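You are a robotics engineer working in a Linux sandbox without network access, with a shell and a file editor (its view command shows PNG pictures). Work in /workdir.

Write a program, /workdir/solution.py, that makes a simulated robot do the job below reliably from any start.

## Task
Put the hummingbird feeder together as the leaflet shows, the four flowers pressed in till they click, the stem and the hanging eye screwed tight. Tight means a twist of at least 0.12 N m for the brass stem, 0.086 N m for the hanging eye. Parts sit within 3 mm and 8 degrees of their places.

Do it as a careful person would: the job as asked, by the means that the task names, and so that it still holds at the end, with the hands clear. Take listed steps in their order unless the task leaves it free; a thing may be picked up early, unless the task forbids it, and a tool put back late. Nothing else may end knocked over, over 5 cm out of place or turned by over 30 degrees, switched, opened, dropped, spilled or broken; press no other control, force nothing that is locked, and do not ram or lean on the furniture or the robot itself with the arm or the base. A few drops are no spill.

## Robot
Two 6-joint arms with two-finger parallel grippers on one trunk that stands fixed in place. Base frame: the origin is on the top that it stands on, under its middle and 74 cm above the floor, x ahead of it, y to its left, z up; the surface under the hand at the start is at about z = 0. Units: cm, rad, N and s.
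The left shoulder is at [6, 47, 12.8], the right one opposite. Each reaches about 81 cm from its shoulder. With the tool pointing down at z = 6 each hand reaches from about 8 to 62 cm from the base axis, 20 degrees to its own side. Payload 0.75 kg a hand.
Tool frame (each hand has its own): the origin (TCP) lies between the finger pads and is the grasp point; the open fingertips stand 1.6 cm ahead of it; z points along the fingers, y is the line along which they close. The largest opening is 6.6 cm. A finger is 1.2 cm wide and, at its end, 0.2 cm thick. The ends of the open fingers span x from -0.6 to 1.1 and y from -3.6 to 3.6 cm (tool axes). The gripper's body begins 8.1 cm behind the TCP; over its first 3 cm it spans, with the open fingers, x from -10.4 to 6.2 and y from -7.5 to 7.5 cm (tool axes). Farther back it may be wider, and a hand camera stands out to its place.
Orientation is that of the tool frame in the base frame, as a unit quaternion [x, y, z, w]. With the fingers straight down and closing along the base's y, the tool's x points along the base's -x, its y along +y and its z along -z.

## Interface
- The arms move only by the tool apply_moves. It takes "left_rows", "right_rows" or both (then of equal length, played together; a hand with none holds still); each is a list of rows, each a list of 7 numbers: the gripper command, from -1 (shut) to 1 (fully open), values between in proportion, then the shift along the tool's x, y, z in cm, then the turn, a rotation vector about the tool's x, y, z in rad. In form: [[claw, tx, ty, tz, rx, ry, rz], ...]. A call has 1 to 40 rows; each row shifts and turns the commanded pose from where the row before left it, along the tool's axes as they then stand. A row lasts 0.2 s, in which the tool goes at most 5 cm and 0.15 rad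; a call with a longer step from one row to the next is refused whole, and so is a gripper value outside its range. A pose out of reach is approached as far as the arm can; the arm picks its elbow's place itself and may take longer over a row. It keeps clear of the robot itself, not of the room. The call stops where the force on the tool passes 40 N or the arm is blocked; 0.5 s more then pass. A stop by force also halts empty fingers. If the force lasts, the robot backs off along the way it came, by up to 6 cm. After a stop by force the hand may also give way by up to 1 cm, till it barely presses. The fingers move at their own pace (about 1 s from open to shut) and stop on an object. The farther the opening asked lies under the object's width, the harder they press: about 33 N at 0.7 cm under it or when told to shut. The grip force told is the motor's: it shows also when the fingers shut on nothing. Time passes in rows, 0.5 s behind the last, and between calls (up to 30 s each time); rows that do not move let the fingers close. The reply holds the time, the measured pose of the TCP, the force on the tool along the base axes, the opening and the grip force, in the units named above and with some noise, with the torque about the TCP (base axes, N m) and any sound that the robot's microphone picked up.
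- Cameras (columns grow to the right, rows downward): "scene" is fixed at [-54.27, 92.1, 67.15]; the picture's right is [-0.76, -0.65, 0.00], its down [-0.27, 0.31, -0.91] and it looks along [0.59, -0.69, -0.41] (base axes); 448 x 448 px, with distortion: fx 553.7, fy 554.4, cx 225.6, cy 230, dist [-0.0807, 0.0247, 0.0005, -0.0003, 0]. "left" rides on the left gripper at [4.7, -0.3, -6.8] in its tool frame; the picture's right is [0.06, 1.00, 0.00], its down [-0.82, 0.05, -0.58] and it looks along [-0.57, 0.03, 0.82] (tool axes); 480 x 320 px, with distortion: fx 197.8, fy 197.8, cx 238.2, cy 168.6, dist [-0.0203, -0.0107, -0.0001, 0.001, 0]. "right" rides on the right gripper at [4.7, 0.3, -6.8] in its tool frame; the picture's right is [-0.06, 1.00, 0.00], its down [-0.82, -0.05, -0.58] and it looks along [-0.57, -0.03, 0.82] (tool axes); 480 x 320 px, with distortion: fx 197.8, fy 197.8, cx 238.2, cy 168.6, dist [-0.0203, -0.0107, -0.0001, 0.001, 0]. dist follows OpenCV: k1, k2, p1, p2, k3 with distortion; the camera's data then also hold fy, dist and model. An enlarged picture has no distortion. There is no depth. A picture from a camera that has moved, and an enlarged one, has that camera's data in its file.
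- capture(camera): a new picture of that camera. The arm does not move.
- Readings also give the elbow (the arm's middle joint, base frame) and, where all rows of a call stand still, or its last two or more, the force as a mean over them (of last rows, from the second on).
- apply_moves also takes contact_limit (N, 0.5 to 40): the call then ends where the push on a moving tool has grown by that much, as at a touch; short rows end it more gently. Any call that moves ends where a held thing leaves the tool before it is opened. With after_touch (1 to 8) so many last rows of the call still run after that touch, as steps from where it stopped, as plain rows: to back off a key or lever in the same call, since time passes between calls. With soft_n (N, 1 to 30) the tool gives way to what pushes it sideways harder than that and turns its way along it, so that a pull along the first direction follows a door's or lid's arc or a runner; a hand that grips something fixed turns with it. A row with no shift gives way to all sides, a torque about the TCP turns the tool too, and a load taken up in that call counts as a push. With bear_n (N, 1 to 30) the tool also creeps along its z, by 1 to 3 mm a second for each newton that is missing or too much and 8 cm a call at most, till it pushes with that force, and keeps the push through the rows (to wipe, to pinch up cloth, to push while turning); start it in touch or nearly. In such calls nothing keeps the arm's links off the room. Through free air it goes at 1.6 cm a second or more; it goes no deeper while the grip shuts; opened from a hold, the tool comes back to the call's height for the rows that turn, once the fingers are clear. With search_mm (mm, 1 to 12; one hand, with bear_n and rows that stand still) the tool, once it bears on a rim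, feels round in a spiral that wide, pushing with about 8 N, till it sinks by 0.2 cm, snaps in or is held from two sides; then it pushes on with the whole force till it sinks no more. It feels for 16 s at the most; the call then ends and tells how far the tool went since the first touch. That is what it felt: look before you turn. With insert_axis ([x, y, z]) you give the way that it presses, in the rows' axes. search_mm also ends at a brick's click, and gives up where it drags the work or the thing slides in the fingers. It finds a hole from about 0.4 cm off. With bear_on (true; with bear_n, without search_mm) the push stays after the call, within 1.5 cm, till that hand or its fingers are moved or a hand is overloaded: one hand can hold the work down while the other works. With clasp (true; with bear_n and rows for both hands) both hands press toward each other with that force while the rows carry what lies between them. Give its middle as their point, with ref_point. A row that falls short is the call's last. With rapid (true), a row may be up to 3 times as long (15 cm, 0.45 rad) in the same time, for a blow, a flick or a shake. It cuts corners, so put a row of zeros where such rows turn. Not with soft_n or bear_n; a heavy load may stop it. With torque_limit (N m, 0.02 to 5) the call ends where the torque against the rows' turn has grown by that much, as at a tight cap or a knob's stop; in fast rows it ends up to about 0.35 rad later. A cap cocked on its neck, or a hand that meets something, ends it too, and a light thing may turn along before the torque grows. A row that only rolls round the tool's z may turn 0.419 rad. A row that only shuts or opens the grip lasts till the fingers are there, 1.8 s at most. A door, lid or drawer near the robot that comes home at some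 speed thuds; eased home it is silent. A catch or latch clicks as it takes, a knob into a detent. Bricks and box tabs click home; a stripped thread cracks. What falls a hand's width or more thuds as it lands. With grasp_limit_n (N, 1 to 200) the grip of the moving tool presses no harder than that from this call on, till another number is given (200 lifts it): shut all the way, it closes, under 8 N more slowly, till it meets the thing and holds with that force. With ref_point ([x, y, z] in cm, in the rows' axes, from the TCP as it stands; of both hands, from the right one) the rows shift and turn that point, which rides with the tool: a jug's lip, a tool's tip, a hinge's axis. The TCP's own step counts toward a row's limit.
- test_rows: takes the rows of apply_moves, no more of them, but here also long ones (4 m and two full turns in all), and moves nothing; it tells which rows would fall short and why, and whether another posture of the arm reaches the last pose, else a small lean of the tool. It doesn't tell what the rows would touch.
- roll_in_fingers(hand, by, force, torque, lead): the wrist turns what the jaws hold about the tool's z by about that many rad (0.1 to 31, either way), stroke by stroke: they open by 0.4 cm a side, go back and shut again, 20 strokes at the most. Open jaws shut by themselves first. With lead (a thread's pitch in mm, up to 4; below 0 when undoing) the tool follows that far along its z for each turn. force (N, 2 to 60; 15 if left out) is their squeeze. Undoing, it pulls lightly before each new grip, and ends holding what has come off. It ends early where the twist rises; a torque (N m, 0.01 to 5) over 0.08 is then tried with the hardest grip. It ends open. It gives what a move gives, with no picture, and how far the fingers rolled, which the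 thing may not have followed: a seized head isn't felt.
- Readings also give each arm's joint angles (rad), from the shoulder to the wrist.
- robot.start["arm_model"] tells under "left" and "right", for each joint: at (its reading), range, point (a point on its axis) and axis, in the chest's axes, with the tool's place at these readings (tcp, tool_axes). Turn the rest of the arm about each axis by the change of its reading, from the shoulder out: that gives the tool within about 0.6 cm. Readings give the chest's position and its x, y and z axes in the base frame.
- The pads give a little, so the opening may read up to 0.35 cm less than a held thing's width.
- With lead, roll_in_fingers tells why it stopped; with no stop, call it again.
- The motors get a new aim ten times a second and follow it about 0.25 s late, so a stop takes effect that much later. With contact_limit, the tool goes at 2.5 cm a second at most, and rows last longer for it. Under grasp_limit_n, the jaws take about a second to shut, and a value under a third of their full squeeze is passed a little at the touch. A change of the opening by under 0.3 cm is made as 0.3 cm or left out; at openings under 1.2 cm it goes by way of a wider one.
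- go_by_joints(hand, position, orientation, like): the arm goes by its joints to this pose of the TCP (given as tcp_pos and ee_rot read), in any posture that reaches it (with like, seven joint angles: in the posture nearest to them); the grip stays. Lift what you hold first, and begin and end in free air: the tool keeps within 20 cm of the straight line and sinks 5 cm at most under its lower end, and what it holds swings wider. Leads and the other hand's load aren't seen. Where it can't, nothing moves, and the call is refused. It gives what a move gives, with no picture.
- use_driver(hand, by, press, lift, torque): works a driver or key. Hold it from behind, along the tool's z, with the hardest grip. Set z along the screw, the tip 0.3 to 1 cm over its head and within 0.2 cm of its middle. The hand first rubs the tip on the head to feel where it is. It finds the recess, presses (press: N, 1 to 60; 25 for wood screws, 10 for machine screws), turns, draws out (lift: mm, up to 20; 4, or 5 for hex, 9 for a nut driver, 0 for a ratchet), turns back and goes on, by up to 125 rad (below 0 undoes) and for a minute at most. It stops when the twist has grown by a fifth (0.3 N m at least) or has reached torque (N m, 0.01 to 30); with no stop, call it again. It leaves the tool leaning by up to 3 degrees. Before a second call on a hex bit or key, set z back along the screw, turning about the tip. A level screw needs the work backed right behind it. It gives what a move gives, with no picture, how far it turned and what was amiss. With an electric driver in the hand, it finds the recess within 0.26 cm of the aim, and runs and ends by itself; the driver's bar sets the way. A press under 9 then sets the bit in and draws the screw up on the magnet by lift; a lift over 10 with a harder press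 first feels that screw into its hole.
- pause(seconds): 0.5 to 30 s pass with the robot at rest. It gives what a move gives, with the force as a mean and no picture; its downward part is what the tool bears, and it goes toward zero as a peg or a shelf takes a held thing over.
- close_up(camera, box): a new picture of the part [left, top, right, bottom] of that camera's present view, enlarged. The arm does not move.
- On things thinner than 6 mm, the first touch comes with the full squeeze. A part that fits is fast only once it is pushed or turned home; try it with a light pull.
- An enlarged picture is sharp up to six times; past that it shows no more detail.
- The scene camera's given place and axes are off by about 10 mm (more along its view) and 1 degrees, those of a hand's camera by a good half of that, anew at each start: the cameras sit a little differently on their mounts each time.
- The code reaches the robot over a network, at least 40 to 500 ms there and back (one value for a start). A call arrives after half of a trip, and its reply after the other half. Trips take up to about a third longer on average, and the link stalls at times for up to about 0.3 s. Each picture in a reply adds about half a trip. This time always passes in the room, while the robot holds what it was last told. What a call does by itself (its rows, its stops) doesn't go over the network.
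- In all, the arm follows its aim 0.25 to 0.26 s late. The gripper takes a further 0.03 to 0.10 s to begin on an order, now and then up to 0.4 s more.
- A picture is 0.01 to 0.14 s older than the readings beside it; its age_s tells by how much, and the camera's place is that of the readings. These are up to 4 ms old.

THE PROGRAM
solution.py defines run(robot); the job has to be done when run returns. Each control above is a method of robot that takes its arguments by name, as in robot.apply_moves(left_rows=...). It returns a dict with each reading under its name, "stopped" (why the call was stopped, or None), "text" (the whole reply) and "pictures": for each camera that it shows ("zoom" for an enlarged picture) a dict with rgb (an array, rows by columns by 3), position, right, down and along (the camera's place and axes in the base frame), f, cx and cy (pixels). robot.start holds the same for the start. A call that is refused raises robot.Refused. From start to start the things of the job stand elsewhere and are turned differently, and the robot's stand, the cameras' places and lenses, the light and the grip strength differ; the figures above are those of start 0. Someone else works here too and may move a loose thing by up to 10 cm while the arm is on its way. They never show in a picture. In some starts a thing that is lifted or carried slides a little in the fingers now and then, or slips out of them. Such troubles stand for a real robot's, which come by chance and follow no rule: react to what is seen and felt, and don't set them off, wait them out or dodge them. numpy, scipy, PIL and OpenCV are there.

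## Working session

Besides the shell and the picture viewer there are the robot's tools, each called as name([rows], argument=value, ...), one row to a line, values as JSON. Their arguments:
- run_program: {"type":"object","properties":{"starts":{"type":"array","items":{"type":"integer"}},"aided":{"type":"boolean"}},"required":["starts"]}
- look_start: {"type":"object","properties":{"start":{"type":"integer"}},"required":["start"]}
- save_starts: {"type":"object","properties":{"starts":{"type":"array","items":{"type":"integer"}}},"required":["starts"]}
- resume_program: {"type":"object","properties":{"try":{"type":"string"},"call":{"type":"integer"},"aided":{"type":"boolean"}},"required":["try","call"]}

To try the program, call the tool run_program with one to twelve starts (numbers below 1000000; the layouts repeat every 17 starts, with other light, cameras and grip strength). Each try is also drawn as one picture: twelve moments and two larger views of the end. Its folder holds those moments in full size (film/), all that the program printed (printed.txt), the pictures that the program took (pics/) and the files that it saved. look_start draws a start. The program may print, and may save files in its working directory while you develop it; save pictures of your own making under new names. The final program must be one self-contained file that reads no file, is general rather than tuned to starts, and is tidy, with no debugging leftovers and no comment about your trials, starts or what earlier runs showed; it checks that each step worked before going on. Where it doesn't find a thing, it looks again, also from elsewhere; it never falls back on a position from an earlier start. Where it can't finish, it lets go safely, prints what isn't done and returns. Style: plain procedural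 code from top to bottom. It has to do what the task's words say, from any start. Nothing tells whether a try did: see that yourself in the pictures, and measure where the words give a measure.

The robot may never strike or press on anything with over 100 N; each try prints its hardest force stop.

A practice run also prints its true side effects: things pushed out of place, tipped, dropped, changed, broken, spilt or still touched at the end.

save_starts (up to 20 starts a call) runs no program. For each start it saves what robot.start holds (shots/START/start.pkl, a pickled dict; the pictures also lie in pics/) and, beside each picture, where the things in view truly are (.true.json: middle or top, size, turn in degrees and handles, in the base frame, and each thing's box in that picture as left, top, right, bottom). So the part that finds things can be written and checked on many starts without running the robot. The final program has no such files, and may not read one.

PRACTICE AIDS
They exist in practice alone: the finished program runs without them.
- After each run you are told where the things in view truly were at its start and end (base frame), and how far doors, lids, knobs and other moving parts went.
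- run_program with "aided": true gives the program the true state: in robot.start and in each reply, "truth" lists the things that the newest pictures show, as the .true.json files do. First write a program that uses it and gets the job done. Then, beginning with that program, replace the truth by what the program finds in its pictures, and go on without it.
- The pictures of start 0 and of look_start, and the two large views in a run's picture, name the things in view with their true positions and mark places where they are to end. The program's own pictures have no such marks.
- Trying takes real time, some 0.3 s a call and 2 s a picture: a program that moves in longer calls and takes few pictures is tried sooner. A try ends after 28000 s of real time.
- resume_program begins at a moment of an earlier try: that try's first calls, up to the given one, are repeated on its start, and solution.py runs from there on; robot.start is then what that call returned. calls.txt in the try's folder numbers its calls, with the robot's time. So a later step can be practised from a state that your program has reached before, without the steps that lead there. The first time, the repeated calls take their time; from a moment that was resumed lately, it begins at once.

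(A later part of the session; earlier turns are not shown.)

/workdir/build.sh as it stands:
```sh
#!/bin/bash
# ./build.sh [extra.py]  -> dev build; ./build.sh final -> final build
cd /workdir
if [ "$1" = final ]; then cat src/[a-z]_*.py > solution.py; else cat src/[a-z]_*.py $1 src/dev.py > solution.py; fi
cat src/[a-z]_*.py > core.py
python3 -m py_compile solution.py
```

```bash
cd /workdir && cat src/j_assembly* src/z_run.py src/dev.py
```

```text
# ---------------------------------------------------------------- putting the feeder together

SEAT = {"dish": 0.0, "cover": 2.1, "flower": 2.3, "stem": 4.8, "moat": 13.3, "eye": 15.3}  # height of each part's foot
# Heights of a part's foot where it meets its seat if it is out of line, and where it has surely gone in.
ENTRY = {"cover": (3.8, 2.7), "flower": (3.2, 2.85), "stem": (5.9, 5.62), "moat": (16.2, 15.3), "eye": (16.2, 16.1)}
PITCH = 0.1
# For each screw: the wrist's stroke, the twist that ends it, and the turns from entry to seat.
SCREWS = {"stem": (4.6, 0.065, 6), "eye": (np.pi, 0.1, 7)}
MISSES = [(0, 0), (0, 0), (0.15, 0), (-0.15, 0), (0, 0.15), (0, -0.15), (0.3, 0), (-0.3, 0)]


def fitted(kind=None):
    return [part for part in state["parts"] if "seat" in part and kind in (None, part["kind"])]


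def note_feeder(pose):
    state["feeder"] = pose[0] * [1, 1, 0], about(2, bearing(pose[1][:, 0]))
    state["site"] = state["feeder"][0]
    for part in fitted():
        part["pose"] = compose(state["feeder"], part["seat"])


def note_fitted(part, spot):
    """From now on the part goes with the feeder, its foot on this spot of it."""
    part["seat"] = spot, about(2, bearing(part["pose"][1][:, 0]) - bearing(state["feeder"][1][:, 0]))
    note_feeder(state["feeder"])


def sight_feeder(views, within=1.5):
    """Where these pictures show the feeder, as far as it is built."""
    stack = [(kind, round(part["seat"][0][2], 1)) for kind in ("cover", "dish", "stem", "moat") for part in fitted(kind)]
    in_front = [part_points(part) for part in state["parts"] if "held" in part] + list(map(part_points, fitted("flower")))
    views = [hiding(view, in_front) for view in views[::-1]]
    turns = np.arange(-6, 7) * 0.12 if fitted("cover") else [0]
    poses = [compose(state["feeder"], (np.zeros(3), about(2, angle))) for angle in turns]
    give = [1, 1, 0.3], [0.015, 0.015, 0.1]
    pose, share = fit(shape(*stack), locate(shape(*stack), poses, views[:1], within, *give)[0], views, *give)
    if share < 0.2:
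        raise Trouble("the feeder is not where it was")
    note_feeder(pose)
    return pose


def watch(hand):
    """Set a hand so that its camera sees the feeder from the side."""
    yaws, heights = (each.ravel() for each in np.meshgrid(YAWS, [9, 13, 17]))
    pos = state["site"] - 20 * heading(yaws) + np.outer(heights, UP)
    set_claw(hand, FULL_OPENING)
    travel(hand, cheapest(hand, pos, tilted(yaws, 0.35), FULL_OPENING, 0.1 * heights + np.cos(yaws + SIDE[hand] * np.pi / 2) * -1))


def aim(hand, part, entry, viewer):
    """The tool pose that sets the held part on a spot of the feeder, in line with it; both are taken from one picture."""
    if viewer != hand:
        sight_held([capture(hand)], part)
    target = part_points(fitted("dish")[0]) if viewer != hand else placed(circle(1, 0) + entry, state["feeder"])
    views = look(viewer, np.vstack([surroundings(part, 0.3), target]))
    seen, feeder = sight_held(views, part), sight_feeder(views)
    tool, foot = tool_pose(hand), part["held"][0]
    rot = turn(np.cross(tool[1] @ part["held"][1][:, 2], feeder[1][:, 2] if viewer == hand else UP)) @ tool[1]
    return placed(foot, tool) + placed(entry, feeder) - seen[0] - rot @ foot, rot


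def enter(hand, part, spot, yaws, viewer):
    """Bring the held part down till it has gone into its seat, above a spot of the feeder."""
    kind = part["kind"]
    top, inside = ENTRY[kind]
    entry, rot = spot + top * UP, tilted(yaws, skew_of(part))
    pos = placed(entry, state["feeder"]) - rot @ part["held"][0]
    extra = strain(hand, joints_for(hand, pos + 2 * UP, rot))
    pos, rot = cheapest(hand, pos, rot, GRIPS[kind][3], extra, fitted("stem")[0] if kind in ("moat", "eye") else None)
    aside = (RADIUS[kind] + 0.3) * unit(rot[:, 0] * [-1, -1, 0]) + 1.8 * UP if viewer == hand else 3.6 * UP
    travel(hand, lifted(hand, (pos + aside * [1, 1, 0], rot), aside[2] + 1))
    for miss in MISSES:
        go(hand, (pos + aside, rot))
        pos, rot = aim(hand, part, entry, viewer)
        goal = pos + about(2, bearing(rot[:, 0]))[:, :2] @ miss, rot
        foot = part["held"][0]
        land(hand, goal, foot, 2.6 if kind == "cover" else 1.2, 10, 0.25, top - inside + 0.25)
        sunk = placed(foot, goal)[2] - placed(foot, tool_pose(hand))[2]
        if viewer == hand:
            off = aim(hand, part, entry, viewer)[0] - tool_pose(hand)[0]
        if sunk > top - inside:
            return
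        go(hand, raised(hand, goal, aside[2]))
    raise Trouble("the %s does not go into its seat" % kind)


def choose_site():
    """The spot for the feeder that both arms reach best, with as few small parts in the way as may be."""
    dish = loose("dish")[0]
    spots = np.vstack([np.pad(PLAN[::2, ::2].reshape(-1, 2), ((0, 0), (0, 1))), dish["pose"][0] * [1, 1, 0]])
    cost = sum(0.12 * np.maximum(reach_of(hand, spots) - 48, 0) ** 2 for hand in HANDS)
    cost[-1] -= 2
    for mask, room in ((state["fixtures"] > 0, 12.8), (on_block(PLAN), 7.8), (~state["table"], 10)):
        cost += 50 * np.maximum(room - distance_transform_edt(~mask, sampling=PLAN_CELL)[plan_cells(spots)], 0)
    for peg in placed(PEGS, state["block"]):
        cost += 50 * np.maximum(12 - np.linalg.norm((spots - peg)[:, :2], axis=1), 0)
    for part in state["parts"]:
        distance = np.linalg.norm((spots - centre(part))[:, :2], axis=1)
        if part["kind"] == "cover":
            cost += 50 * np.maximum(RADIUS["cover"] + RADIUS["dish"] + 1 - distance, 0)
        elif part is not dish:
            cost += distance < in_the_way(part)
    return spots[cost.argmin()]


def in_the_way(part):
    """How near to the feeder's middle a loose part is under the cover or too close to it for the fingers."""
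    return RADIUS["cover"] + RADIUS[part["kind"]] + 1


def set_dish():
    if not loose("dish"):
        raise Trouble("no dish is to be seen")
    dish = loose("dish")[0]
    state["site"] = site = choose_site()
    for part in state["parts"]:
        if part["kind"] in ("flower", "moat", "eye") and np.linalg.norm((centre(part) - site)[:2]) < in_the_way(part):
            put_aside(take(part)[0], part)
    if np.linalg.norm((centre(dish) - site)[:2]) > 0.5:
        put_down(take(dish)[0], dish, site[None])
    state["feeder"] = dish["pose"]
    note_fitted(dish, np.zeros(3))


def fit_cover():
    hand, cover = fetch("cover")
    watch(OTHER[hand])
    spoke = tilted(YAWS, skew_of(cover)) @ cover["held"][1] @ heading(np.pi / 4)
    enter(hand, cover, np.zeros(3), YAWS[np.cos(4 * (bearing(spoke) - 1.1)) > 0.4], OTHER[hand])
    foot = cover["held"][0]
    sink(hand, foot, placed(foot, tool_pose(hand))[2] - 1.2, 10, 0.2)
    let_go(hand, cover)
    state["feeder"] = state["feeder"][0], cover["pose"][1]
    note_fitted(cover, SEAT["cover"] * UP)
    sight_feeder([capture(hand)])


def clicked():
    return any("snap" in line or "click" in line for line in state["heard"])


def press_home(hand, force):
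    """Push down harder and harder, up to this many N, till there is a click."""
    state["heard"].clear()
    for _ in range(20):
        if clicked() or push(hand) > force:
            break
        bear(hand, push(hand) + 6)
    return clicked()


def fit_flower():
    hand, flower = fetch("flower")
    taken = [part["seat"][0] for part in fitted("flower")]
    port = max((port * [1, 1, 0] for port in PORTS if all(np.linalg.norm((port - spot)[:2]) > 1 for spot in taken)),
               key=lambda port: -reach_of(hand, placed(port, state["feeder"])))
    state["heard"].clear()
    enter(hand, flower, port, YAWS, hand)
    home = clicked() or press_home(hand, 24)
    let_go(hand, flower)
    note_fitted(flower, port + SEAT["flower"] * UP)
    sight_feeder([capture(hand)])
    if not home:
        raise Trouble("a flower did not click")


def hold_feeder(hand):
    """Press on the cover with shut fingers, between two flowers and leaning away from the stem."""
    gap, turned = (each.ravel() for each in np.meshgrid(np.pi / 4 + np.arange(4) * np.pi / 2, np.arange(-4, 5) * 0.15))
    spots = placed(5.6 * heading(gap) + (SEAT["cover"] + 1.05) * UP, state["feeder"])
    rot, point = tilted(gap + bearing(state["feeder"][1][:, 0]) + turned, -0.66), TIP - [0.55, 0, 0]
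    pos, rot = cheapest(hand, spots - rot @ point + 0.6 * UP, rot, 0, 2 * turned ** 2)
    set_claw(hand, 0)
    travel(hand, (pos + 4 * UP, rot))
    if land(hand, (pos - 0.6 * UP, rot), point, 1.5, 15, 0.25, 1.5):
        raise Trouble("the %s hand does not meet the cover" % hand)


def wound_back(hand, kind):
    """The yaw from which a whole stroke can be made."""
    return bearing(state["site"] - state["shoulder"][hand]) + SCREWS[kind][0] / 2


def regrip(hand, part, yaw):
    """Look where a part stands on its thread and take hold of it afresh; returns the height of its foot."""
    kind = part["kind"]
    along, depth, _, wide = GRIPS[kind][:4]
    goal = grip_poses(kind, part["pose"], yaw, 0.0)
    go(hand, raised(hand, goal, 0.8))
    feeder = sight_feeder([capture(hand)])
    goal = grip_poses(kind, compose(feeder, part["seat"]), yaw, 0.0)
    settle(hand, goal, TIP, 0.1)
    sink(hand, TIP, placed(TIP, goal)[2], 11, 0.3)
    set_claw(hand, 0)


def screw_down(hand, part):
    """Turn the part that the hand has set on its thread, stroke by stroke, till it is seated."""
    kind = part["kind"]
    stroke, twist, turns = SCREWS[kind]
    turned, yaw = 0.0, bearing(-tool_pose(hand)[1][:, 0])
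    while turned < turns + 3:
        press(hand, 7)
        before = joints(hand)[5]
        stopped = roll(hand, stroke, PAD, 0.14, torque_limit=twist)
        angle = joints(hand)[5] - before
        turned += angle / (2 * np.pi)
        part["seat"] = UP * max(SEAT[kind] + PITCH * (turns - turned), SEAT[kind]), part["seat"][1] @ about(2, -angle)
        ease(hand)
        set_claw(hand, GRIPS[kind][3])
        if stopped and turned > turns - 1.5:
            return
        roll(hand, -angle, PAD)
        if stopped:
            press(OTHER[hand], 15)
        regrip(hand, part, yaw)
    raise Trouble("the %s does not come to its seat" % kind)


def start_thread(kind):
    """Set the stem or the eye on its thread, with the other hand holding the feeder down."""
    hand, part = fetch(kind)
    enter(hand, part, np.zeros(3), np.array([wound_back(hand, kind)]), hand)
    part["pose"] = compose(tool_pose(hand), part.pop("held"))
    note_fitted(part, UP * (SEAT[kind] + PITCH * SCREWS[kind][2]))
    hold_feeder(OTHER[hand])
    return hand, part


def tighten_stem(hand):
    """The shaft is too thin for the full twist, so take the eight-sided foot from the side and swing round it."""
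    point, outward = TIP + [0.55, 0, 0], bearing(state["site"] - state["shoulder"][hand])

    def at_foot(yaw):
        return foot - tilted(yaw, 0.68) @ point, tilted(yaw, 0.68)

    foot = state["site"] + (SEAT["stem"] + 0.5) * UP
    set_claw(hand, 4.6)
    pos, rot = at_foot(outward + 0.5)
    go(hand, lifted(hand, tool_pose(hand), 8))
    travel(hand, (pos - 12 * rot[:, 2], rot))
    press(OTHER[hand], 22)
    go(hand, (pos - 3 * rot[:, 2], rot))
    foot = placed((SEAT["stem"] + 0.5) * UP, sight_feeder([capture(hand)]))
    go(hand, at_foot(outward + 0.5))
    settle(hand, at_foot(outward + 0.5), point, 0.1)
    set_claw(hand, 0, grasp_limit_n=200)
    lag, on_flats = aimed_joints(hand) - joints(hand), 0
    for yaw in outward + np.arange(0.4, -0.65, -0.1):
        drive(hand, [joints_for(hand, *at_foot(yaw + ahead)) + lag for ahead in (0.05, 0)], rest=2)
        on_flats += bool(on_flats or opening(hand) < 2.59)
        if on_flats > 4:
            break
    set_claw(hand, 4.6)
    pos, rot = tool_pose(hand)
    go(hand, (pos - 12 * rot[:, 2], rot))


def release_feeder(hand):
    withdraw(hand)
    park(hand)


def fit_stem():
    hand, stem = start_thread("stem")
    screw_down(hand, stem)
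    tighten_stem(hand)
    release_feeder(OTHER[hand])


def fit_moat():
    hand, moat = fetch("moat")
    enter(hand, moat, np.zeros(3), YAWS, hand)
    foot = moat["held"][0]
    go(hand, shifted(tool_pose(hand), -1.0 * UP))
    sink(hand, foot, SEAT["moat"] - 1, 9, 0.25)
    let_go(hand, moat)
    note_fitted(moat, SEAT["moat"] * UP)
    sight_feeder([capture(hand)])


def tighten_eye(hand, eye):
    press(OTHER[hand], 22)
    yaw = bearing(eye["pose"][1][:, 0]) - np.pi / 8
    yaw = wound_back(hand, "eye") + wrapped(2 * (yaw - wound_back(hand, "eye"))) / 2
    regrip(hand, eye, yaw)
    twists = []
    for _ in range(14):
        roll(hand, 0.09, PAD, 0.05, rest=2)
        twists.append(state["reading"][hand + "_moment"][2])
        if len(twists) > 2 and np.mean(twists[-3:]) > 0.22:
            break
    set_claw(hand, GRIPS["eye"][3])


def fit_eye():
    hand, eye = start_thread("eye")
    screw_down(hand, eye)
    note_feeder(state["feeder"])
    tighten_eye(hand, eye)
    withdraw(hand)
    release_feeder(OTHER[hand])


# ---------------------------------------------------------------- the job

def begin(robot):
    start = robot.start
    state.clear()
    state.update(robot=robot, reading=start, wood={}, tips={}, heard=[], setbacks=0, errors={hand: np.zeros(12) for hand in HANDS},
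                 claw=dict.fromkeys(HANDS, FULL_OPENING), trail={hand: -JOG / 4 for hand in HANDS})
    state["shoulder"] = {hand: np.add(start["arm_model"][hand]["point"][1], start["chest position"]) for hand in HANDS}
    state["aim"] = {hand: read_pose(hand) for hand in HANDS}


def fly(hand, goal):
    follow(hand, sweep(hand, joints(hand), joints_for(hand, *goal)))


def survey():
    views = []
    for hand in HANDS:
        fly(hand, park_pose(hand))
    for hand in HANDS:
        for pose in SURVEY:
            fly(hand, survey_pose(hand, *pose))
            views.append(capture(hand))
        fly(hand, park_pose(hand))
    return views


def free_hands():
    """Set down what the hands hold and take them out of the way."""
    for hand in HANDS:
        part = load_of(hand)
        if part and opening(hand) < GRIPS[part["kind"]][2] - 0.6:
            state["parts"] = [other for other in state["parts"] if other is not part]
        elif not part and opening(hand) > 0.3:
            ease(hand)
            set_claw(hand, max(state["claw"][hand], opening(hand) + 1.5))
        if tool_pose(hand)[0][2] < 22:
            withdraw(hand)
    for hand in HANDS:
        if load_of(hand):
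            park(OTHER[hand])
            put_aside(hand, load_of(hand))
        park(hand)
        set_claw(hand, FULL_OPENING)


def look_around():
    views = survey()
    plan = plan_view(views)[0]
    state["parts"] = fitted() if fitted("cover") else []
    for kind, needed in NEEDED.items():
        if len(fitted(kind)) < needed:
            state["parts"] += spot_parts(kind, views, plan, state["parts"])[:needed - len(fitted(kind))]


def run(robot):
    begin(robot)
    views = survey()
    calibrate(views)
    take_stock(views)
    steps = {"dish": set_dish, "cover": fit_cover, "flower": fit_flower, "stem": fit_stem, "moat": fit_moat, "eye": fit_eye}
    setbacks = 0
    while setbacks < 3:
        due = [kind for kind in steps if len(fitted(kind)) < NEEDED[kind]]
        if not due:
            break
        try:
            steps[due[0]]()
        except Trouble as trouble:
            print("Trouble:", trouble)
            setbacks += 1
            free_hands()
            look_around()
    for hand in HANDS:
        park(hand)


# ================================================================ DEV ONLY
import pickle, time, traceback, copy, sys
np.set_printoptions(precision=2, suppress=True, linewidth=170)
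LOG = []; EVENTS = []; FIXED = {}
class Spy:
    def __init__(s, robot): s.r = robot; s.start = robot.start; s.Refused = robot.Refused; s.n = 0; s.truth = robot.start.get('truth')
    def __getattr__(s, name):
        def call(**kw):
            r = getattr(s.r, name)(**kw); s.n += 1
            if r.get('truth'): s.truth = r['truth']
            e = {k: v for k, v in r.items() if k not in ('pictures', 'text')}
            e['pictures'] = {c: dict(p, rgb=cv2.imencode('.jpg', p['rgb'][..., ::-1], [1, 97, cv2.IMWRITE_JPEG_SAMPLING_FACTOR, cv2.IMWRITE_JPEG_SAMPLING_FACTOR_444])[1]) for c, p in r.get('pictures', {}).items()}
            if e['pictures']: e['state'] = copy.deepcopy({k: state[k] for k in ('parts', 'feeder', 'site', 'claw', 'aim', 'trail', 'errors') if k in state})
            heard = [l for l in r['text'].splitlines() if l.startswith('heard')]; e['heard'] = heard
            LOG.append((name, kw, e))
            if r.get('stopped'): say('stopped:', r['stopped'][:90])
            if heard: say(*heard)
            return r
        return call
DEPTH = [0]
def say(*a): print('%4d %5.0f %s' % (state['robot'].n, state['reading']['clock'], ' ' * DEPTH[0]), *a)
def dev_truth(name, near=None):
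    T = [t for t in (state['robot'].truth or []) if name in t['name'] and (name != 'feeder')]
    return sorted(T, key=lambda t: 0 if near is None else np.linalg.norm(t['centre'] - near))
def vs(kind, pose):
    c = middle_of(single(kind), pose); T = dev_truth(kind, c)
    return '%s %s t%.0f' % (kind, c, np.degrees(tipped(pose))) + (' | true t%d err %s' % (T[0]['tilt'], c - T[0]['centre']) if T else '')
LAST = {}
def trace(name, before=None, after=None):
    f = globals().get(name)
    if f is None: return
    def g(*a, **k):
        if before: say(name, before(*a, **k))
        DEPTH[0] += bool(before)
        try: r = f(*a, **k)
        finally: DEPTH[0] -= bool(before)
        LAST[name] = r
        if after:
            t = after(r, *a, **k)
            if t is not None: say(name + ':', t)
        if name in ('sight_held', 'sight_feeder', 'sight_loose', 'aim'): EVENTS.append((state['robot'].n, name, copy.deepcopy(r), a[1]['kind'] if len(a) > 1 and isinstance(a[1], dict) else None))
        return r
    globals()[name] = g
def hand_state(h): return '%s tip %s push %.1f w %.2f' % (h[0].upper(), placed(TIP, tool_pose(h)), push(h), opening(h))
for n in ('set_dish', 'fit_cover', 'fit_flower', 'fit_stem', 'fit_moat', 'fit_eye', 'recover', 'look_around', 'tighten_stem', 'tighten_eye', 'hold_feeder', 'screw_down', 'press_flower'): trace(n, lambda *a: '=====')
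for n in ('fit', 'locate', 'recognise', 'best_grip'): trace(n)
for n in ('take_stock', 'look_around'): trace(n, None, lambda r, *a: ' '.join('%s%.0f%s' % (p['kind'], np.degrees(tipped(p['pose'])), centre(p)[:2].round().astype(int)) for p in state['parts']))
trace('choose_site', None, lambda r: r)
trace('take', lambda p: p['kind'], lambda r, p: '%s %s skew %.2f foot %s' % (hand_state(r[0]), r[1], skew_of(p), p['held'][0]))
trace('identify', None, lambda r, h, p: '%s %.2f %s  grip %s' % (h, LAST['recognise'][0], vs(p['kind'], LAST['recognise'][1]), {k: round(float(v), 2) for k, v in LAST['best_grip'].items() if k != 'hand'}))
trace('sight_loose', None, lambda r, v, p: '%.2f %s' % (LAST['locate'][1], vs(p['kind'], r)))
trace('sight_held', None, lambda r, v, p: '%.2f %s  held %s ax %s' % (LAST['locate'][1], vs(p['kind'], r), p['held'][0], p['held'][1][:2, 2]))
trace('sight_feeder', None, lambda r, v, *a: '%.2f %s lean %s' % (LAST['fit'][1], vs('cover', compose(r, (2.1 * UP, np.eye(3)))) if fitted('cover') else vs('dish', r), r[1][:2, 2]))
trace('put_down', lambda h, p, s: p['kind'], lambda r, h, p, s: vs(p['kind'], p['pose']))
trace('enter', lambda h, p, *a: p['kind'])
def aim_note(r, h, p, entry, viewer):
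    tool = tool_pose(h); d = placed(p['held'][0], r) - placed(p['held'][0], tool); A = about(2, bearing(tool[1][:, 0])); t = ''
    T, F = dev_truth(p['kind'], placed(p['held'][0], tool)), dev_truth('cover' if fitted('cover') else 'dish')
    if T and F and p['kind'] != 'flower': t = 'true %s' % (np.append(np.subtract(F[0]['centre'], T[0]['centre'])[:2], entry[2] - T[0]['foot_top_z'][0]) @ A)
    elif T: t = 'true z %.2f' % (entry[2] - T[0]['foot_top_z'][0])
    return 'move %s %s' % (d @ A, t)
trace('aim', None, aim_note)
trace('sink', None, lambda r, h, pt, z, *a: '%s gap %.2f %s' % (r, placed(pt, tool_pose(h))[2] - z, hand_state(h)))
trace('press_home', None, lambda r, h, f: '%s %s' % (r, hand_state(h)))
trace('roll', None, lambda r, h, a, *b, **k: None if a < 0 else 'q5 %.2f Mz %.2f %s other %.0f' % (joints(h)[5], state['reading'][h + '_moment'][2], hand_state(h), push(OTHER[h])))
main_run = run
def run(robot):
    t0 = time.time()
    try:
        main_run(Spy(robot))
    except Exception:
        print(' > '.join('%s:%d' % (f.name, f.lineno) for f in traceback.extract_tb(sys.exc_info()[2]) if f.name != 'g'), repr(sys.exc_info()[1]))
    finally:
        st = {k: v for k, v in robot.start.items() if k != 'pictures'}
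        pickle.dump(dict(start=st, log=LOG, events=EVENTS, fixed={k: state.get(k) for k in ('errors', 'wood', 'tips', 'table', 'fixtures', 'block')}), open('log.pkl', 'wb'))
        print('\n' * 3 + (' ' * 79 + '\n') * 40, 'calls', len(LOG), 'real', round(time.time() - t0), 'cpu', round(time.process_time()), 'clock', state['reading']['clock'])
```

View /workdir/start0/pics/000_scene.png

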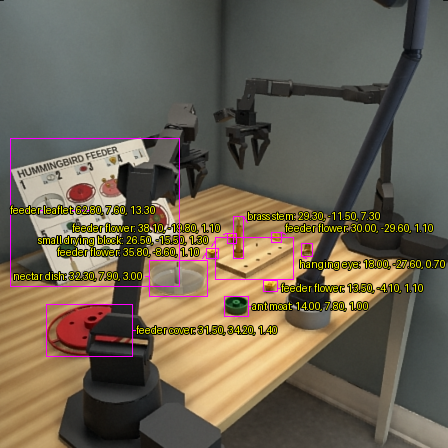

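```bash
cd /workdir && cat rv.py cl.py tr.py p1.py common.py && ls runs | tail -20 && rm -f flowers.pkl && df -h . | tail -1
```

```text
"""view fits of a full run: python3 rv.py run n1 n2 ..."""
from off import *
from common import grid
import copy
class Run:
    def __init__(s, name):
        s.name = name; s.D = pickle.load(open(glob.glob('runs/%s/log.pkl' % name)[0], 'rb')); s.log = s.D['log']
    def at(s, n):
        """state and view at picture call n"""
        C.begin(Fake(s.D['start'])); C.state.update(copy.deepcopy(s.D['fixed']))
        C.state['reading'] = next((r for _, _, r in s.log[:n][::-1] if 'left_joint angles' in r), s.D['start'])
        name, kw, r = s.log[n - 1]; C.state.update(copy.deepcopy(r.get('state', {}))); C.state['errors'] = s.D['fixed']['errors']
        if not r['pictures']: return None
        v = C.make_view(kw['camera'], dec(list(r['pictures'].values())[0])); v['truth'] = r.get('truth') or []; v['n'] = n
        return v
    def events(s, n): return [e for e in s.D['events'] if e[0] == n]
def full(v, items, k=2, text=''):
    im = cv2.resize(np.clip(v['rgb'], 0, 255).astype(np.uint8), None, fx=k, fy=k, interpolation=cv2.INTER_CUBIC)
    for (m, p), cl in zip(items, [(0, 255, 255), (255, 0, 255), (0, 255, 0)] * 3):
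        for x, y in (C.outline(m, p, v)[2] + .5) * k - .5: cv2.circle(im, (int(x * 8), int(y * 8)), 7, cl, -1, cv2.LINE_AA, 3)
    cv2.putText(im, text, (2, 14), 0, 0.5, (255, 255, 255), 1, cv2.LINE_AA); return im
def items_of(R, n):
    out = []
    for _, name, pose, kind in R.events(n):
        if name in ('sight_held', 'sight_loose'): out.append((C.single(kind), pose))
        if name == 'sight_feeder': out.append((C.shape(*[(k, round(p['seat'][0][2], 1)) for k in ('cover', 'dish', 'stem', 'moat') for p in C.fitted(k)]), pose))
    return out
if __name__ == '__main__':
    ims = []; crop = False
    for a in sys.argv[1:]:
        if a == '-c': crop = True
        elif '_' in a: R = Run(a)
        else:
            v = R.at(int(a)); it = items_of(R, int(a))
            ims.append(draw(v, it[:1], 400, text=a) if crop else full(v, it, 1.5, R.name + ' ' + a))
    grid(ims, 4 if crop else 2)
"""raw calls: cl.py run a b [hand]"""
from rv import *
R=Run(sys.argv[1])
for n in range(int(sys.argv[2]),int(sys.argv[3])+1):
    name,kw,r=R.log[n-1]
    try: R.at(n)
    except KeyError: pass
    hs=[h for h in C.HANDS if h+'_rows' in kw] or sys.argv[4:]
    print(n,name[:7],'%.1f'%r.get('clock',0),*['%s rows %d tip %s push %.1f w %.2f F %s M %s'%(h[0],len(kw.get(h+'_rows',[])),C.placed(C.TIP,C.tool_pose(h)),C.push(h),C.opening(h),r[h+'_wrist_force'],r[h+'_moment']) for h in hs if h+'_moment' in r],*r['heard'],(r.get('stopped') or '')[:60])
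"""truth of one kind over a run, printed when it changes: tr.py run kind [from] [to]"""
import pickle,sys,numpy as np
D=pickle.load(open('runs/%s/log.pkl'%sys.argv[1],'rb')); seen=[]
a=int(sys.argv[3]) if len(sys.argv)>3 else 0; b=int(sys.argv[4]) if len(sys.argv)>4 else 9999
for n,(name,kw,r) in enumerate(D['log'],1):
    for t in r.get('truth') or []:
        if sys.argv[2] in t['name']:
            k=np.array(t['centre']+[t['tilt']/20])
            if not any(abs(k-s).max()<float(sys.argv[5] if len(sys.argv)>5 else 0.15) for s in seen[-8:]):
                seen.append(k)
                if a<=n<=b: print(n,t['centre'],'t',t['tilt'],'yaw',t['yaw'])
from off import *
import time
S=pickle.load(open('stock.pkl','rb'))
for s in map(int,sys.argv[1:]) if len(sys.argv)>1 else range(17):
    D=pickle.load(open(path(s),'rb')); C.begin(Fake(D['start'])); C.state['reading']=[r for _,_,r in D['log'] if 'left_joint angles' in r][-1]
    C.state.update(S[s]); t0=time.time()
    C.state['site']=site=C.choose_site()
    w=[]
    for p in C.state['parts']:
        g=C.best_grip(p['kind'],p['pose'],C.relief(C.height_map(p)))
        way=p['kind'] in('flower','moat','eye') and np.linalg.norm((C.centre(p)-site)[:2])<C.in_the_way(p)
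        w.append('%s%s%.0f:%s%.0f,t%.2f%s'%('*'*int(way),p['kind'][0],np.degrees(C.tipped(p['pose'])),g['hand'][0].upper(),g['cost'],g['tilt'],'' if g['ready'] else '>%.2f'%g['putting tilt']))
    print(s,site[:2],'%.1fs'%(time.time()-t0),' '.join(w).replace(',t0.00',''))
import pickle,cv2,numpy as np
np.set_printoptions(precision=2, suppress=True, linewidth=170)
def load(f):
    D=pickle.load(open(f,'rb'))
    for L in D['log']:
        if L['pic']['rgb'].ndim<3: L['pic']['rgb']=cv2.imdecode(L['pic']['rgb'],1)
    return D
def grid(ims,cols,out='m1.png'):
    H=max(i.shape[0] for i in ims);W=max(i.shape[1] for i in ims)
    ims=[np.pad(i if i.ndim==3 else np.dstack([i]*3),((0,H-i.shape[0]),(0,W-i.shape[1]),(0,0))) for i in ims]
    ims+= [np.zeros_like(ims[0])]*(-len(ims)%cols)
    cv2.imwrite(out,np.vstack([np.hstack(ims[i:i+cols]) for i in range(0,len(ims),cols)])[...,::-1])
030_start6
030_start7
030_start8
031_start10
031_start11
031_start12
031_start13
031_start14
031_start15
031_start16
031_start9
032_start12
032_start13
032_start9
033_start10
033_start12
033_start13
033_start15
033_start8
033_start9
/dev/vda        252G  2.4G   79G   3% /
```

```bash
cd /workdir && grep -v '^\s*$' runs/033_start15/printed.txt | cut -c1-175 | sed -n '20,230p'
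```

```text
 105   235   put_down dish
 108   243    sight_held: 0.40 dish [21.74  0.11  5.16] t3 | true t3 err [-0.06  0.11 -0.04]  held [0.32 0.04 3.99] ax [-0.01 -0.  ]
 117   252    sink: False gap 0.91 L tip [21.43  0.4   2.38] push 10.7 w 1.71
 120   256   put_down: dish [21.4   0.51  2.95] t0 | true t0 err [-0.1   0.21 -0.05]
 120   256  fit_cover =====
 120   256   take cover
 125   267    identify: left 1.53 cover [24.35 30.51  1.4 ] t0 | true t0 err [-0.15  0.21  0.  ]  grip {'cost': 0.2, 'yaw': 5.5, 'tilt': 0.0, 'ready': 1.0, 'putting tilt': -0.
 127   269    sight_loose: 0.67 cover [24.31 30.52  1.39] t0 | true t0 err [-0.19  0.22 -0.01]
 133   275    sink: True gap -0.05 L tip [24.29 30.47  1.39] push 2.7 w 5.61
 136   278    sight_held: 0.59 cover [24.16 30.6   5.37] t0 | true t1 err [-0.14  0.2   0.07]  held [0.3  0.02 2.81] ax [-0.  0.]
 136   278   take: L tip [24.14 30.59  5.28] push -7.7 w 3.39 True skew 0.00 foot [0.3  0.02 2.81]
 138   285   enter cover
 142   293    sight_held: 0.57 cover [21.55  0.39  9.19] t1 | true t1 err [-0.05  0.19 -0.11]  held [0.27 0.06 2.8 ] ax [-0.01  0.  ]
 144   293    sight_held: 0.75 cover [21.6   0.68  9.08] t1 | true t1 err [-0.    0.48 -0.12]  held [0.27 0.06 2.8 ] ax [-0.01  0.  ]
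 144   293    sight_feeder: 0.70 dish [21.52  0.74  3.09] t1 | true t0 err [0.02 0.44 0.09] lean [-0.01 -0.02]
 144   293    aim: move [ 0.1  -0.06 -3.79] true [ 0.1 -0.1 -3.9]
 165   316    sink: True gap 0.06 L tip [21.23  0.58  4.01] push -2.4 w 3.39
 173   324   sink: False gap 0.40 L tip [21.23  0.54  3.21] push 13.1 w 3.40
 178   329   sight_feeder: 0.62 cover [21.36 -0.11  3.36] t1 | true t0 err [-0.04  0.19 -0.14] lean [ 0.   -0.01]
 178   329  fit_flower =====
 178   329   take flower
 184   348    identify: right 1.34 flower [  6.94 -17.78   0.94] t0 | true t0 err [-0.16  0.32 -0.16]  grip {'cost': 0.87, 'yaw': 3.56, 'tilt': 0.75, 'ready': 1.0, 'putting ti
 188   356    identify: right 1.51 flower [  7.   -17.77   0.86] t0 | true t0 err [-0.1   0.33 -0.24]  grip {'cost': -0.57, 'yaw': 3.67, 'tilt': 0.0, 'ready': 1.0, 'putting ti
 191   358    sight_loose: 0.72 flower [  7.01 -17.75   0.93] t0 | true t0 err [-0.09  0.35 -0.17]
 199   368    sink: True gap 0.07 R tip [  7.18 -17.75   1.1 ] push 4.0 w 4.80
 203   370    sight_held: 0.66 flower [  6.89 -18.08   4.81] t1 | true t2 err [-0.11  0.32 -0.19]  held [ 0.15 -0.01  2.75] ax [ 0. -0.]
 203   370   take: R tip [  7.03 -18.02   4.9 ] push -7.0 w 2.67 True skew -0.00 foot [ 0.15 -0.01  2.75]
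 203   370   enter flower
 210   388    sight_held: 0.65 flower [21.87 -3.08  6.12] t0 | true t2 err [-0.03  0.52 -0.28]  held [ 0.17 -0.02  2.76] ax [ 0. -0.]
 210   388    sight_feeder: 0.57 cover [21.4  -0.01  3.34] t0 | true t0 err [-0.    0.29 -0.16] lean [0.   0.01]
 210   388    aim: move [ 1.6   0.06 -1.9 ] true z -2.00
 224   404    sink: True gap -0.23 R tip [22.21 -4.86  3.51] push 0.9 w 2.67
 226   404    sight_held: 0.68 flower [22.19 -4.72  3.4 ] t2 | true t1 err [-0.01  0.48 -0.3 ]  held [ 0.16 -0.02  2.75] ax [0. 0.]
 226   404    sight_feeder: 0.71 cover [21.41 -0.2   3.25] t1 | true t0 err [ 0.01  0.4  -0.25] lean [-0.    0.01]
 226   404    aim: move [0.1  0.08 0.76] true z 0.60
 230   407   heard: snap
 230   408   press_home: True R tip [22.21 -4.92  3.24] push 7.6 w 2.67
 235   412   sight_feeder: 0.67 cover [21.91 -0.01  3.21] t1 | true t0 err [ 0.01  0.39 -0.29] lean [-0.01  0.01]
 235   412  fit_flower =====
 235   412   take flower
 239   420    identify: right 1.49 flower [33.07 -5.64  0.83] t0 | true t0 err [ 0.07  0.26 -0.27]  grip {'cost': 1.33, 'yaw': 6.02, 'tilt': 0.0, 'ready': 1.0, 'putting tilt':
 242   422    sight_loose: 0.72 flower [33.06 -5.62  0.87] t0 | true t0 err [ 0.06  0.28 -0.23]
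 250   432    sink: True gap -0.13 R tip [33.06 -5.65  0.84] push -2.1 w 4.77
 254   435    sight_held: 0.63 flower [32.93 -5.86  4.53] t1 | true t0 err [ 0.13  0.34 -0.27]  held [ 0.25 -0.07  2.63] ax [0.01 0.  ]
 254   435   take: R tip [32.91 -5.8   4.51] push -6.2 w 2.69 True skew -0.01 foot [ 0.25 -0.07  2.63]
 254   435   enter flower
 260   442    sight_held: 0.63 flower [19.14 -1.    6.04] t0 | true t1 err [ 0.14  0.4  -0.26]  held [ 0.27 -0.04  2.63] ax [0.01 0.01]
 260   442    sight_feeder: 0.49 cover [21.78 -0.01  3.33] t1 | true t0 err [-0.12  0.39 -0.17] lean [-0.01  0.01]
 260   442    aim: move [ 1.26  1.63 -1.88] true z -2.00
 278   464    sink: False gap 0.45 R tip [17.86 -2.45  3.98] push 16.5 w 2.69
 280   464    sight_held: 0.62 flower [17.86 -2.47  4.  ] t1 | true t0 err [ 0.06  0.43 -0.3 ]  held [ 0.29 -0.02  2.63] ax [0.01 0.01]
 280   464    sight_feeder: 0.48 cover [21.85  0.    3.37] t1 | true t0 err [-0.05  0.4  -0.13] lean [-0.01 -0.  ]
 280   464    aim: move [ 0.6  -1.5   0.16] true z 0.00
 284   467    sight_held: 0.61 flower [19.45 -2.84  5.77] t1 | true t1 err [ 0.05  0.36 -0.23]  held [ 0.3  -0.07  2.62] ax [0.01 0.01]
 284   467    sight_feeder: 0.65 cover [21.91 -0.02  3.31] t0 | true t0 err [ 0.01  0.38 -0.19] lean [-0. -0.]
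 284   467    aim: move [ 2.15 -1.84 -1.61] true z -1.70
 295   481    sink: True gap -0.02 R tip [17.28 -1.09  3.51] push -0.7 w 2.69
 297   481    sight_held: 0.63 flower [17.28 -1.14  3.53] t0 | true t1 err [ 0.08  0.36 -0.27]  held [ 0.29 -0.06  2.63] ax [0.01 0.01]
 297   481    sight_feeder: 0.50 cover [21.64 -0.02  3.41] t0 | true t0 err [-0.16  0.38 -0.09] lean [-0.  0.]
 297   481    aim: move [ 0.3  -0.7   0.73] true z 0.60
 301   484   heard: snap
 301   485   press_home: True R tip [17.34 -1.16  3.11] push 5.3 w 2.69
 304   488   sight_feeder: 0.64 cover [21.79  0.33  3.24] t1 | true t0 err [-0.01  0.43 -0.26] lean [-0.    0.01]
 304   488  fit_flower =====
 304   488   take flower
 311   505    identify: right 1.50 flower [45.06 -1.08  0.8 ] t1 | true t0 err [-0.04  0.32 -0.3 ]  grip {'cost': 1.41, 'yaw': 3.4, 'tilt': -0.3, 'ready': 1.0, 'putting tilt':
 314   507    sight_loose: 0.76 flower [45.07 -1.05  0.83] t2 | true t0 err [-0.03  0.35 -0.27]
 323   518    sink: True gap -0.40 R tip [45.13 -1.22  0.56] push -2.6 w 4.79
 327   521    sight_held: 0.66 flower [45.09 -1.24  4.98] t2 | true t1 err [-0.11  0.26 -0.32]  held [-0.01 -0.    2.3 ] ax [0.32 0.02]
 327   521   take: R tip [45.12 -1.21  4.68] push -6.0 w 2.60 True skew -0.32 foot [-0.01 -0.    2.3 ]
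 327   521   enter flower
 333   528    sight_held: 0.67 flower [24.52  0.8   6.13] t1 | true t2 err [-0.08  0.4  -0.27]  held [-0.01 -0.05  2.31] ax [0.32 0.02]
 333   528    sight_feeder: 0.58 cover [21.8   0.43  3.32] t1 | true t0 err [ 0.    0.53 -0.18] lean [0.01 0.  ]
 333   528    aim: move [ 1.97  0.69 -2.02] true z -2.10
 348   546    sink: False gap 0.44 R tip [26.32  2.13  3.66] push 13.2 w 2.60
 350   546    sight_held: 0.66 flower [26.27  2.11  3.95] t1 | true t1 err [-0.13  0.41 -0.35]  held [-0.02 -0.01  2.3 ] ax [0.32 0.01]
 350   546    sight_feeder: 0.54 cover [21.71  0.32  3.17] t2 | true t0 err [-0.09  0.32 -0.33] lean [-0.04  0.01]
 350   546    aim: move [-0.17 -0.73  0.22] true z 0.00
 354   550    sight_held: 0.66 flower [24.59  1.52  6.02] t1 | true t1 err [-0.11  0.32 -0.38]  held [-0.07  0.03  2.3 ] ax [0.33 0.01]
 354   550    sight_feeder: 0.61 cover [21.81  0.38  3.36] t1 | true t0 err [ 0.01  0.38 -0.14] lean [0.01 0.02]
 354   550    aim: move [ 0.44 -3.6  -1.79] true z -2.10
 376   576    sink: False gap 0.33 R tip [26.29 -1.77  3.69] push 11.1 w 2.58
 378   576    sight_held: 0.65 flower [26.24 -1.75  3.98] t1 | true t0 err [-0.06  0.35 -0.32]  held [-0.01 -0.04  2.3 ] ax [0.33 0.01]
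 378   576    sight_feeder: 0.49 cover [21.86  0.38  3.4 ] t1 | true t0 err [ 0.06  0.38 -0.1 ] lean [0.01 0.01]
 378   576    aim: move [-0.27 -0.03  0.27] true z 0.00
 382   579    sight_held: 0.65 flower [24.2  -2.2   6.18] t1 | true t1 err [-0.1   0.4  -0.32]  held [-0.03 -0.04  2.29] ax [0.33 0.02]
 382   579    sight_feeder: 0.65 cover [21.72  0.37  3.3 ] t0 | true t0 err [-0.08  0.37 -0.2 ] lean [-0.  0.]
 382   579    aim: move [ 3.    2.88 -2.03] true z -2.20
 393   592    sink: True gap -0.03 R tip [26.59  1.26  3.24] push 2.7 w 2.58
 395   592    sight_held: 0.64 flower [26.53  1.23  3.53] t1 | true t0 err [-0.07  0.33 -0.37]  held [-0.04  0.    2.29] ax [0.33 0.02]
 395   592    sight_feeder: 0.53 cover [21.97  0.4   3.33] t1 | true t0 err [-0.03  0.4  -0.17] lean [-0.01  0.02]
 395   592    aim: move [-0.86 -2.39  0.7 ] true z 0.40
 407   604   press_home: False R tip [26.71  1.5   3.21] push 24.5 w 2.58
 413   609   sight_feeder: 0.62 cover [22.02  1.29  3.3 ] t0 | true t0 err [ 0.02  0.49 -0.2 ] lean [0.   0.01]
Trouble: a flower did not click
 420   626  look_around =====
 472   751  look_around: cover0[22  1] dish0[22  1] flower0[18  3] flower0[26  0] flower0[20 -3] moat1[ 45 -20] stem0[ 29 -16] flower0[11 -5] eye91[15 16]
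 472   751  fit_flower =====
 472   751   take flower
 478   788    identify: right 1.50 flower [10.58 -4.66  0.8 ] t0 | true t0 err [ 0.08  0.44 -0.3 ]  grip {'cost': 1.5, 'yaw': 0.26, 'tilt': -0.15, 'ready': 1.0, 'putting tilt'
 481   790    sight_loose: 0.74 flower [10.58 -4.67  0.83] t0 | true t0 err [ 0.08  0.43 -0.27]
 489   798    sink: True gap -0.23 R tip [10.42 -4.97  0.7 ] push -1.7 w 4.79
 493   801    sight_held: 0.66 flower [10.54 -4.98  4.6 ] t1 | true t4 err [ 0.04  0.42 -0.4 ]  held [-0.06  0.04  2.49] ax [ 0.15 -0.03]
 493   801   take: R tip [10.33 -5.04  4.49] push -7.3 w 2.68 True skew -0.16 foot [-0.06  0.04  2.49]
 493   801   enter flower
 499   817    sight_held: 0.60 flower [24.38  3.9   6.52] t2 | true t4 err [-0.02  0.3  -0.38]  held [-0.08  0.04  2.49] ax [ 0.15 -0.03]
 499   817    sight_feeder: 0.69 cover [22.03  1.16  3.36] t1 | true t0 err [ 0.03  0.36 -0.14] lean [0.   0.01]
 499   817    aim: move [ 2.61  2.55 -2.36] true z -2.50
 506   826    sink: True gap -0.02 R tip [21.12  5.8   3.43] push -3.2 w 2.68
 508   826    sight_held: 0.63 flower [21.2   5.57  3.54] t1 | true t1 err [ 0.    0.27 -0.36]  held [-0.11  0.05  2.49] ax [ 0.16 -0.03]
 508   826    sight_feeder: 0.47 cover [22.02  1.09  3.27] t0 | true t0 err [-0.08  0.39 -0.23] lean [-0.01 -0.  ]
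 508   826    aim: move [0.13 1.01 0.57] true z 0.40
 521   838   press_home: False R tip [21.19  5.95  3.14] push 30.8 w 2.67
 527   843   sight_feeder: 0.60 cover [22.47  1.48  3.22] t1 | true t0 err [-0.03  0.38 -0.28] lean [-0.01  0.01]
Trouble: a flower did not click
 534   859  look_around =====
 586   983  look_around: cover0[22  1] dish0[22  1] flower0[18  1] flower0[27  2] flower0[23 -3] flower0[22  6] moat1[ 45 -20] stem0[ 29 -16] eye91[15 16]
 586   983  fit_stem =====
 586   983   take stem
 590   994    identify: right 1.74 stem [ 29.31 -16.1    7.22] t0 | true t0 err [ 0.01  0.4  -0.08]  grip {'cost': 0.15, 'yaw': 1.05, 'tilt': 0.0, 'ready': 1.0, 'putting tilt'
 593   997    sight_loose: 0.84 stem [ 29.3  -16.07   7.2 ] t1 | true t0 err [-0.    0.43 -0.1 ]
 601  1006    sink: True gap -0.10 R tip [ 29.44 -16.16   6.8 ] push 1.6 w 3.97
 604  1009    sight_held: 0.65 stem [ 29.33 -16.2   10.72] t1 | true t1 err [ 0.03  0.5  -0.08]  held [0.21 0.07 6.73] ax [-0.01 -0.01]
 604  1009   take: R tip [ 29.25 -16.33  10.2 ] push -7.6 w 1.33 True skew 0.01 foot [0.21 0.07 6.73]
 604  1009   enter stem
 607  1017    sight_held: 0.74 stem [21.    0.83 13.17] t1 | true t1 err [-0.1   0.43 -0.23]  held [0.18 0.08 6.76] ax [-0.01 -0.01]
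 607  1017    sight_feeder: 0.59 cover [22.44  1.51  3.35] t1 | true t0 err [-0.06  0.41 -0.15] lean [-0.    0.01]
 607  1017    aim: move [ 1.62  0.2  -1.66] true [ 1.56  0.1  -1.8 ]
 614  1026    sink: True gap -0.12 R tip [22.5   1.61 10.36] push -3.6 w 1.33
 615  1026    sight_held: 0.67 stem [22.37  1.57 10.85] t1 | true t0 err [-0.13  0.37 -0.25]  held [0.31 0.03 6.76] ax [-0.03 -0.01]
 615  1026    sight_feeder: 0.50 cover [22.86  1.39  3.55] t0 | true t0 err [0.36 0.29 0.05] lean [0. 0.]
 615  1026    aim: move [ 0.36 -0.3   0.84] true [-0.04 -0.09  0.5 ]
 615  1026   hold_feeder =====
 634  1060    sink: False gap 1.46 L tip [26.21  5.4   3.45] push 17.6 w 0.00
 634  1060   screw_down =====
 636  1071    roll: q5 2.24 Mz 0.00 R tip [22.5   1.76 10.2 ] push 11.7 w 1.33 other 17
 642  1078    sight_feeder: 0.63 cover [22.53  1.55  3.32] t1 | true t0 err [-0.07  0.45 -0.18] lean [-0.    0.01]
 649  1087    sink: True gap -0.17 R tip [22.6   1.75 10.42] push -1.2 w 4.03
 652  1102    roll: q5 2.24 Mz 0.08 R tip [22.45  1.89 10.31] push 6.7 w 1.31 other 18
 657  1109    sight_feeder: 0.60 cover [22.44  1.71  3.3 ] t1 | true t0 err [-0.06  0.41 -0.2 ] lean [-0.    0.01]
 665  1119    sink: True gap -0.34 R tip [22.47  1.74 10.17] push -2.8 w 4.01
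 668  1134    roll: q5 2.25 Mz 0.01 R tip [22.42  1.87 10.01] push 6.0 w 1.33 other 19
 673  1140    sight_feeder: 0.60 cover [22.36  1.77  3.33] t1 | true t0 err [-0.04  0.47 -0.17] lean [-0.    0.01]
 682  1152    sink: True gap -0.27 R tip [22.37  1.79 10.2 ] push -0.3 w 4.03
 684  1167    roll: q5 2.25 Mz 0.00 R tip [22.29  1.95 10.06] push 10.9 w 1.31 other 17
 689  1173    sight_feeder: 0.61 cover [22.23  1.83  3.3 ] t1 | true t0 err [-0.07  0.43 -0.2 ] lean [-0.    0.01]
 696  1182    sink: True gap -0.07 R tip [22.19  2.05 10.29] push 4.7 w 4.01
 701  1196    roll: q5 2.26 Mz 0.05 R tip [22.23  2.11 10.12] push 6.4 w 1.33 other 18
 708  1205    sight_feeder: 0.57 cover [22.12  2.02  3.33] t1 | true t0 err [-0.08  0.42 -0.17] lean [-0.01  0.01]
 720  1220    sink: True gap -0.30 R tip [22.2   2.13 10.01] push -4.3 w 4.03
 724  1233    roll: q5 2.25 Mz 0.01 R tip [22.12  2.32  9.89] push 14.0 w 1.33 other 18
 729  1239    sight_feeder: 0.59 cover [22.04  2.22  3.27] t1 | true t0 err [-0.06  0.42 -0.23] lean [0.   0.01]
 735  1247    sink: True gap -0.05 R tip [21.96  2.15 10.13] push -4.0 w 4.03
 739  1264    roll: q5 2.25 Mz -0.01 R tip [22.02  2.41 10.01] push 13.8 w 1.31 other 17
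 746  1272    sight_feeder: 0.59 cover [21.94  2.42  3.27] t1 | true t0 err [-0.06  0.42 -0.23] lean [-0.    0.01]
 753  1281    sink: True gap -0.09 R tip [21.89  2.39 10.02] push 5.8 w 4.01
 758  1298    roll: q5 2.27 Mz 0.02 R tip [21.95  2.48  9.72] push 13.1 w 1.33 other 19
 764  1306    sight_feeder: 0.58 cover [21.82  2.47  3.35] t1 | true t0 err [ 0.02  0.37 -0.15] lean [-0.01  0.01]
 768  1311    sink: True gap -0.09 R tip [21.67  2.67 10.02] push -1.7 w 4.03
 771  1313    stopped: stopped in row 11 (right hand): the torque grew by the amount asked; the commanded pose is
 771  1318    roll: q5 -0.90 Mz -0.15 R tip [21.7   2.68  9.85] push 4.7 w 1.33 other 1
 772  1320   tighten_stem =====
 784  1336    sight_feeder: 0.61 cover [21.8   2.5   3.29] t0 | true t0 err [-0.    0.5  -0.21] lean [ 0. -0.]
 803  1372  fit_moat =====
 803  1372   take moat
Trouble: the right arm finds no way
run:1819 > run:1744 > free_hands:1715 > park:1138 > travel:1124 Trouble('the right arm finds no way')
 calls 807 real 1978 cpu 96 clock 1378.6
```

```bash
cd /workdir && cat off.py && ./build.sh && python3 rv.py 033_start15 259 260 333 354 382 499 && python3 tr.py 033_start15 cover 170 620 0.1 | head -30
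```

```text
"""offline helpers: load a run's log and rebuild views"""
import pickle, cv2, numpy as np, glob, importlib, sys
import core as C
np.set_printoptions(precision=2, suppress=True, linewidth=170)
def path(s): return glob.glob('runs/03[01]_start%d/log.pkl' % s)[0]
class Fake:
    def __init__(s, st): s.start = st
def dec(p): return dict(p, rgb=cv2.imdecode(p['rgb'], 1)[..., ::-1].copy())
def load(f):
    D = pickle.load(open(f, 'rb'))
    C.begin(Fake(D['start']))
    views = []; truth = {}; last = None
    for n, (name, kw, r) in enumerate(D['log']):
        if 'left_joint angles' in r: C.state['reading'] = r
        for c, p in r['pictures'].items():
            h = kw.get('camera')
            if h in C.HANDS:
                p = dec(p); v = C.make_view(h, p); v['n'] = n + 1; v['truth'] = r.get('truth'); v['next'] = next((q['truth'] for _, _, q in D['log'][n + 1:n + 2] if q.get('truth')), []); views.append(v)
        for t in r.get('truth') or []: truth[(t['name'], tuple(t['centre']))] = t
    return D, views, list(truth.values())

def tpose(t, kind):
    """true pose from a truth record (upright or simple cases)"""
    c = np.array(t['centre'], float); R = C.about(2, np.radians(t['yaw'])) @ C.about(0, np.radians(t['tilt']))
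    return c - R @ (C.UP * C.LENGTH[kind] / 2), R
def draw(v, items, size=300, pad=1.25, col=(0, 255, 255), text=''):
    """crop round the shapes with outlines drawn"""
    P = [C.outline(m, p, v)[2] for m, p in items]; A = np.vstack(P)
    if len(A) < 3: return np.zeros((size, size, 3), np.uint8)
    c = (A.min(0) + A.max(0)) / 2; r = max(np.ptp(A, axis=0).max() / 2 * pad, 8); k = size / 2 / r
    M = np.array([[k, 0, size / 2 - k * c[0]], [0, k, size / 2 - k * c[1]]])
    im = cv2.warpAffine(np.clip(v['rgb'], 0, 255).astype(np.uint8), M, (size, size), flags=cv2.INTER_CUBIC)
    im = (255 * (im / 255.) ** 0.75).astype(np.uint8)
    for Q, cl in zip(P, [col, (255, 0, 255), (0, 255, 0), (255, 255, 255)] * 5):
        for x, y in Q @ M[:, :2].T + M[:, 2]: cv2.circle(im, (int(x * 8), int(y * 8)), 6, cl, -1, cv2.LINE_AA, 3)
    cv2.putText(im, text, (2, 11), 0, 0.38, (255, 255, 255), 1, cv2.LINE_AA)
    return im
172 [21.3, 0.4, 3.5] t 1 yaw -168.0
176 [21.4, -0.5, 3.5] t 0 yaw -168.0
177 [21.4, -0.3, 3.5] t 0 yaw -168.0
233 [21.9, -0.4, 3.5] t 0 yaw -169.0
302 [21.8, 0.1, 3.5] t 0 yaw -169.0
303 [21.8, -0.1, 3.5] t 0 yaw -167.0
347 [21.8, 0.0, 3.5] t 0 yaw -167.0
393 [22.0, 0.0, 3.5] t 0 yaw -168.0
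401 [22.0, 0.1, 3.5] t 0 yaw -168.0
404 [22.1, 0.2, 3.5] t 0 yaw -168.0
411 [22.1, 1.1, 3.5] t 0 yaw -168.0
412 [22.0, 0.8, 3.5] t 0 yaw -170.0
506 [22.1, 0.7, 3.5] t 0 yaw -170.0
510 [22.0, 0.7, 3.5] t 0 yaw -170.0
520 [22.1, 0.8, 3.5] t 0 yaw -170.0
525 [22.5, 1.2, 3.5] t 0 yaw -170.0
617 [22.6, 1.2, 3.5] t 0 yaw -170.0
```

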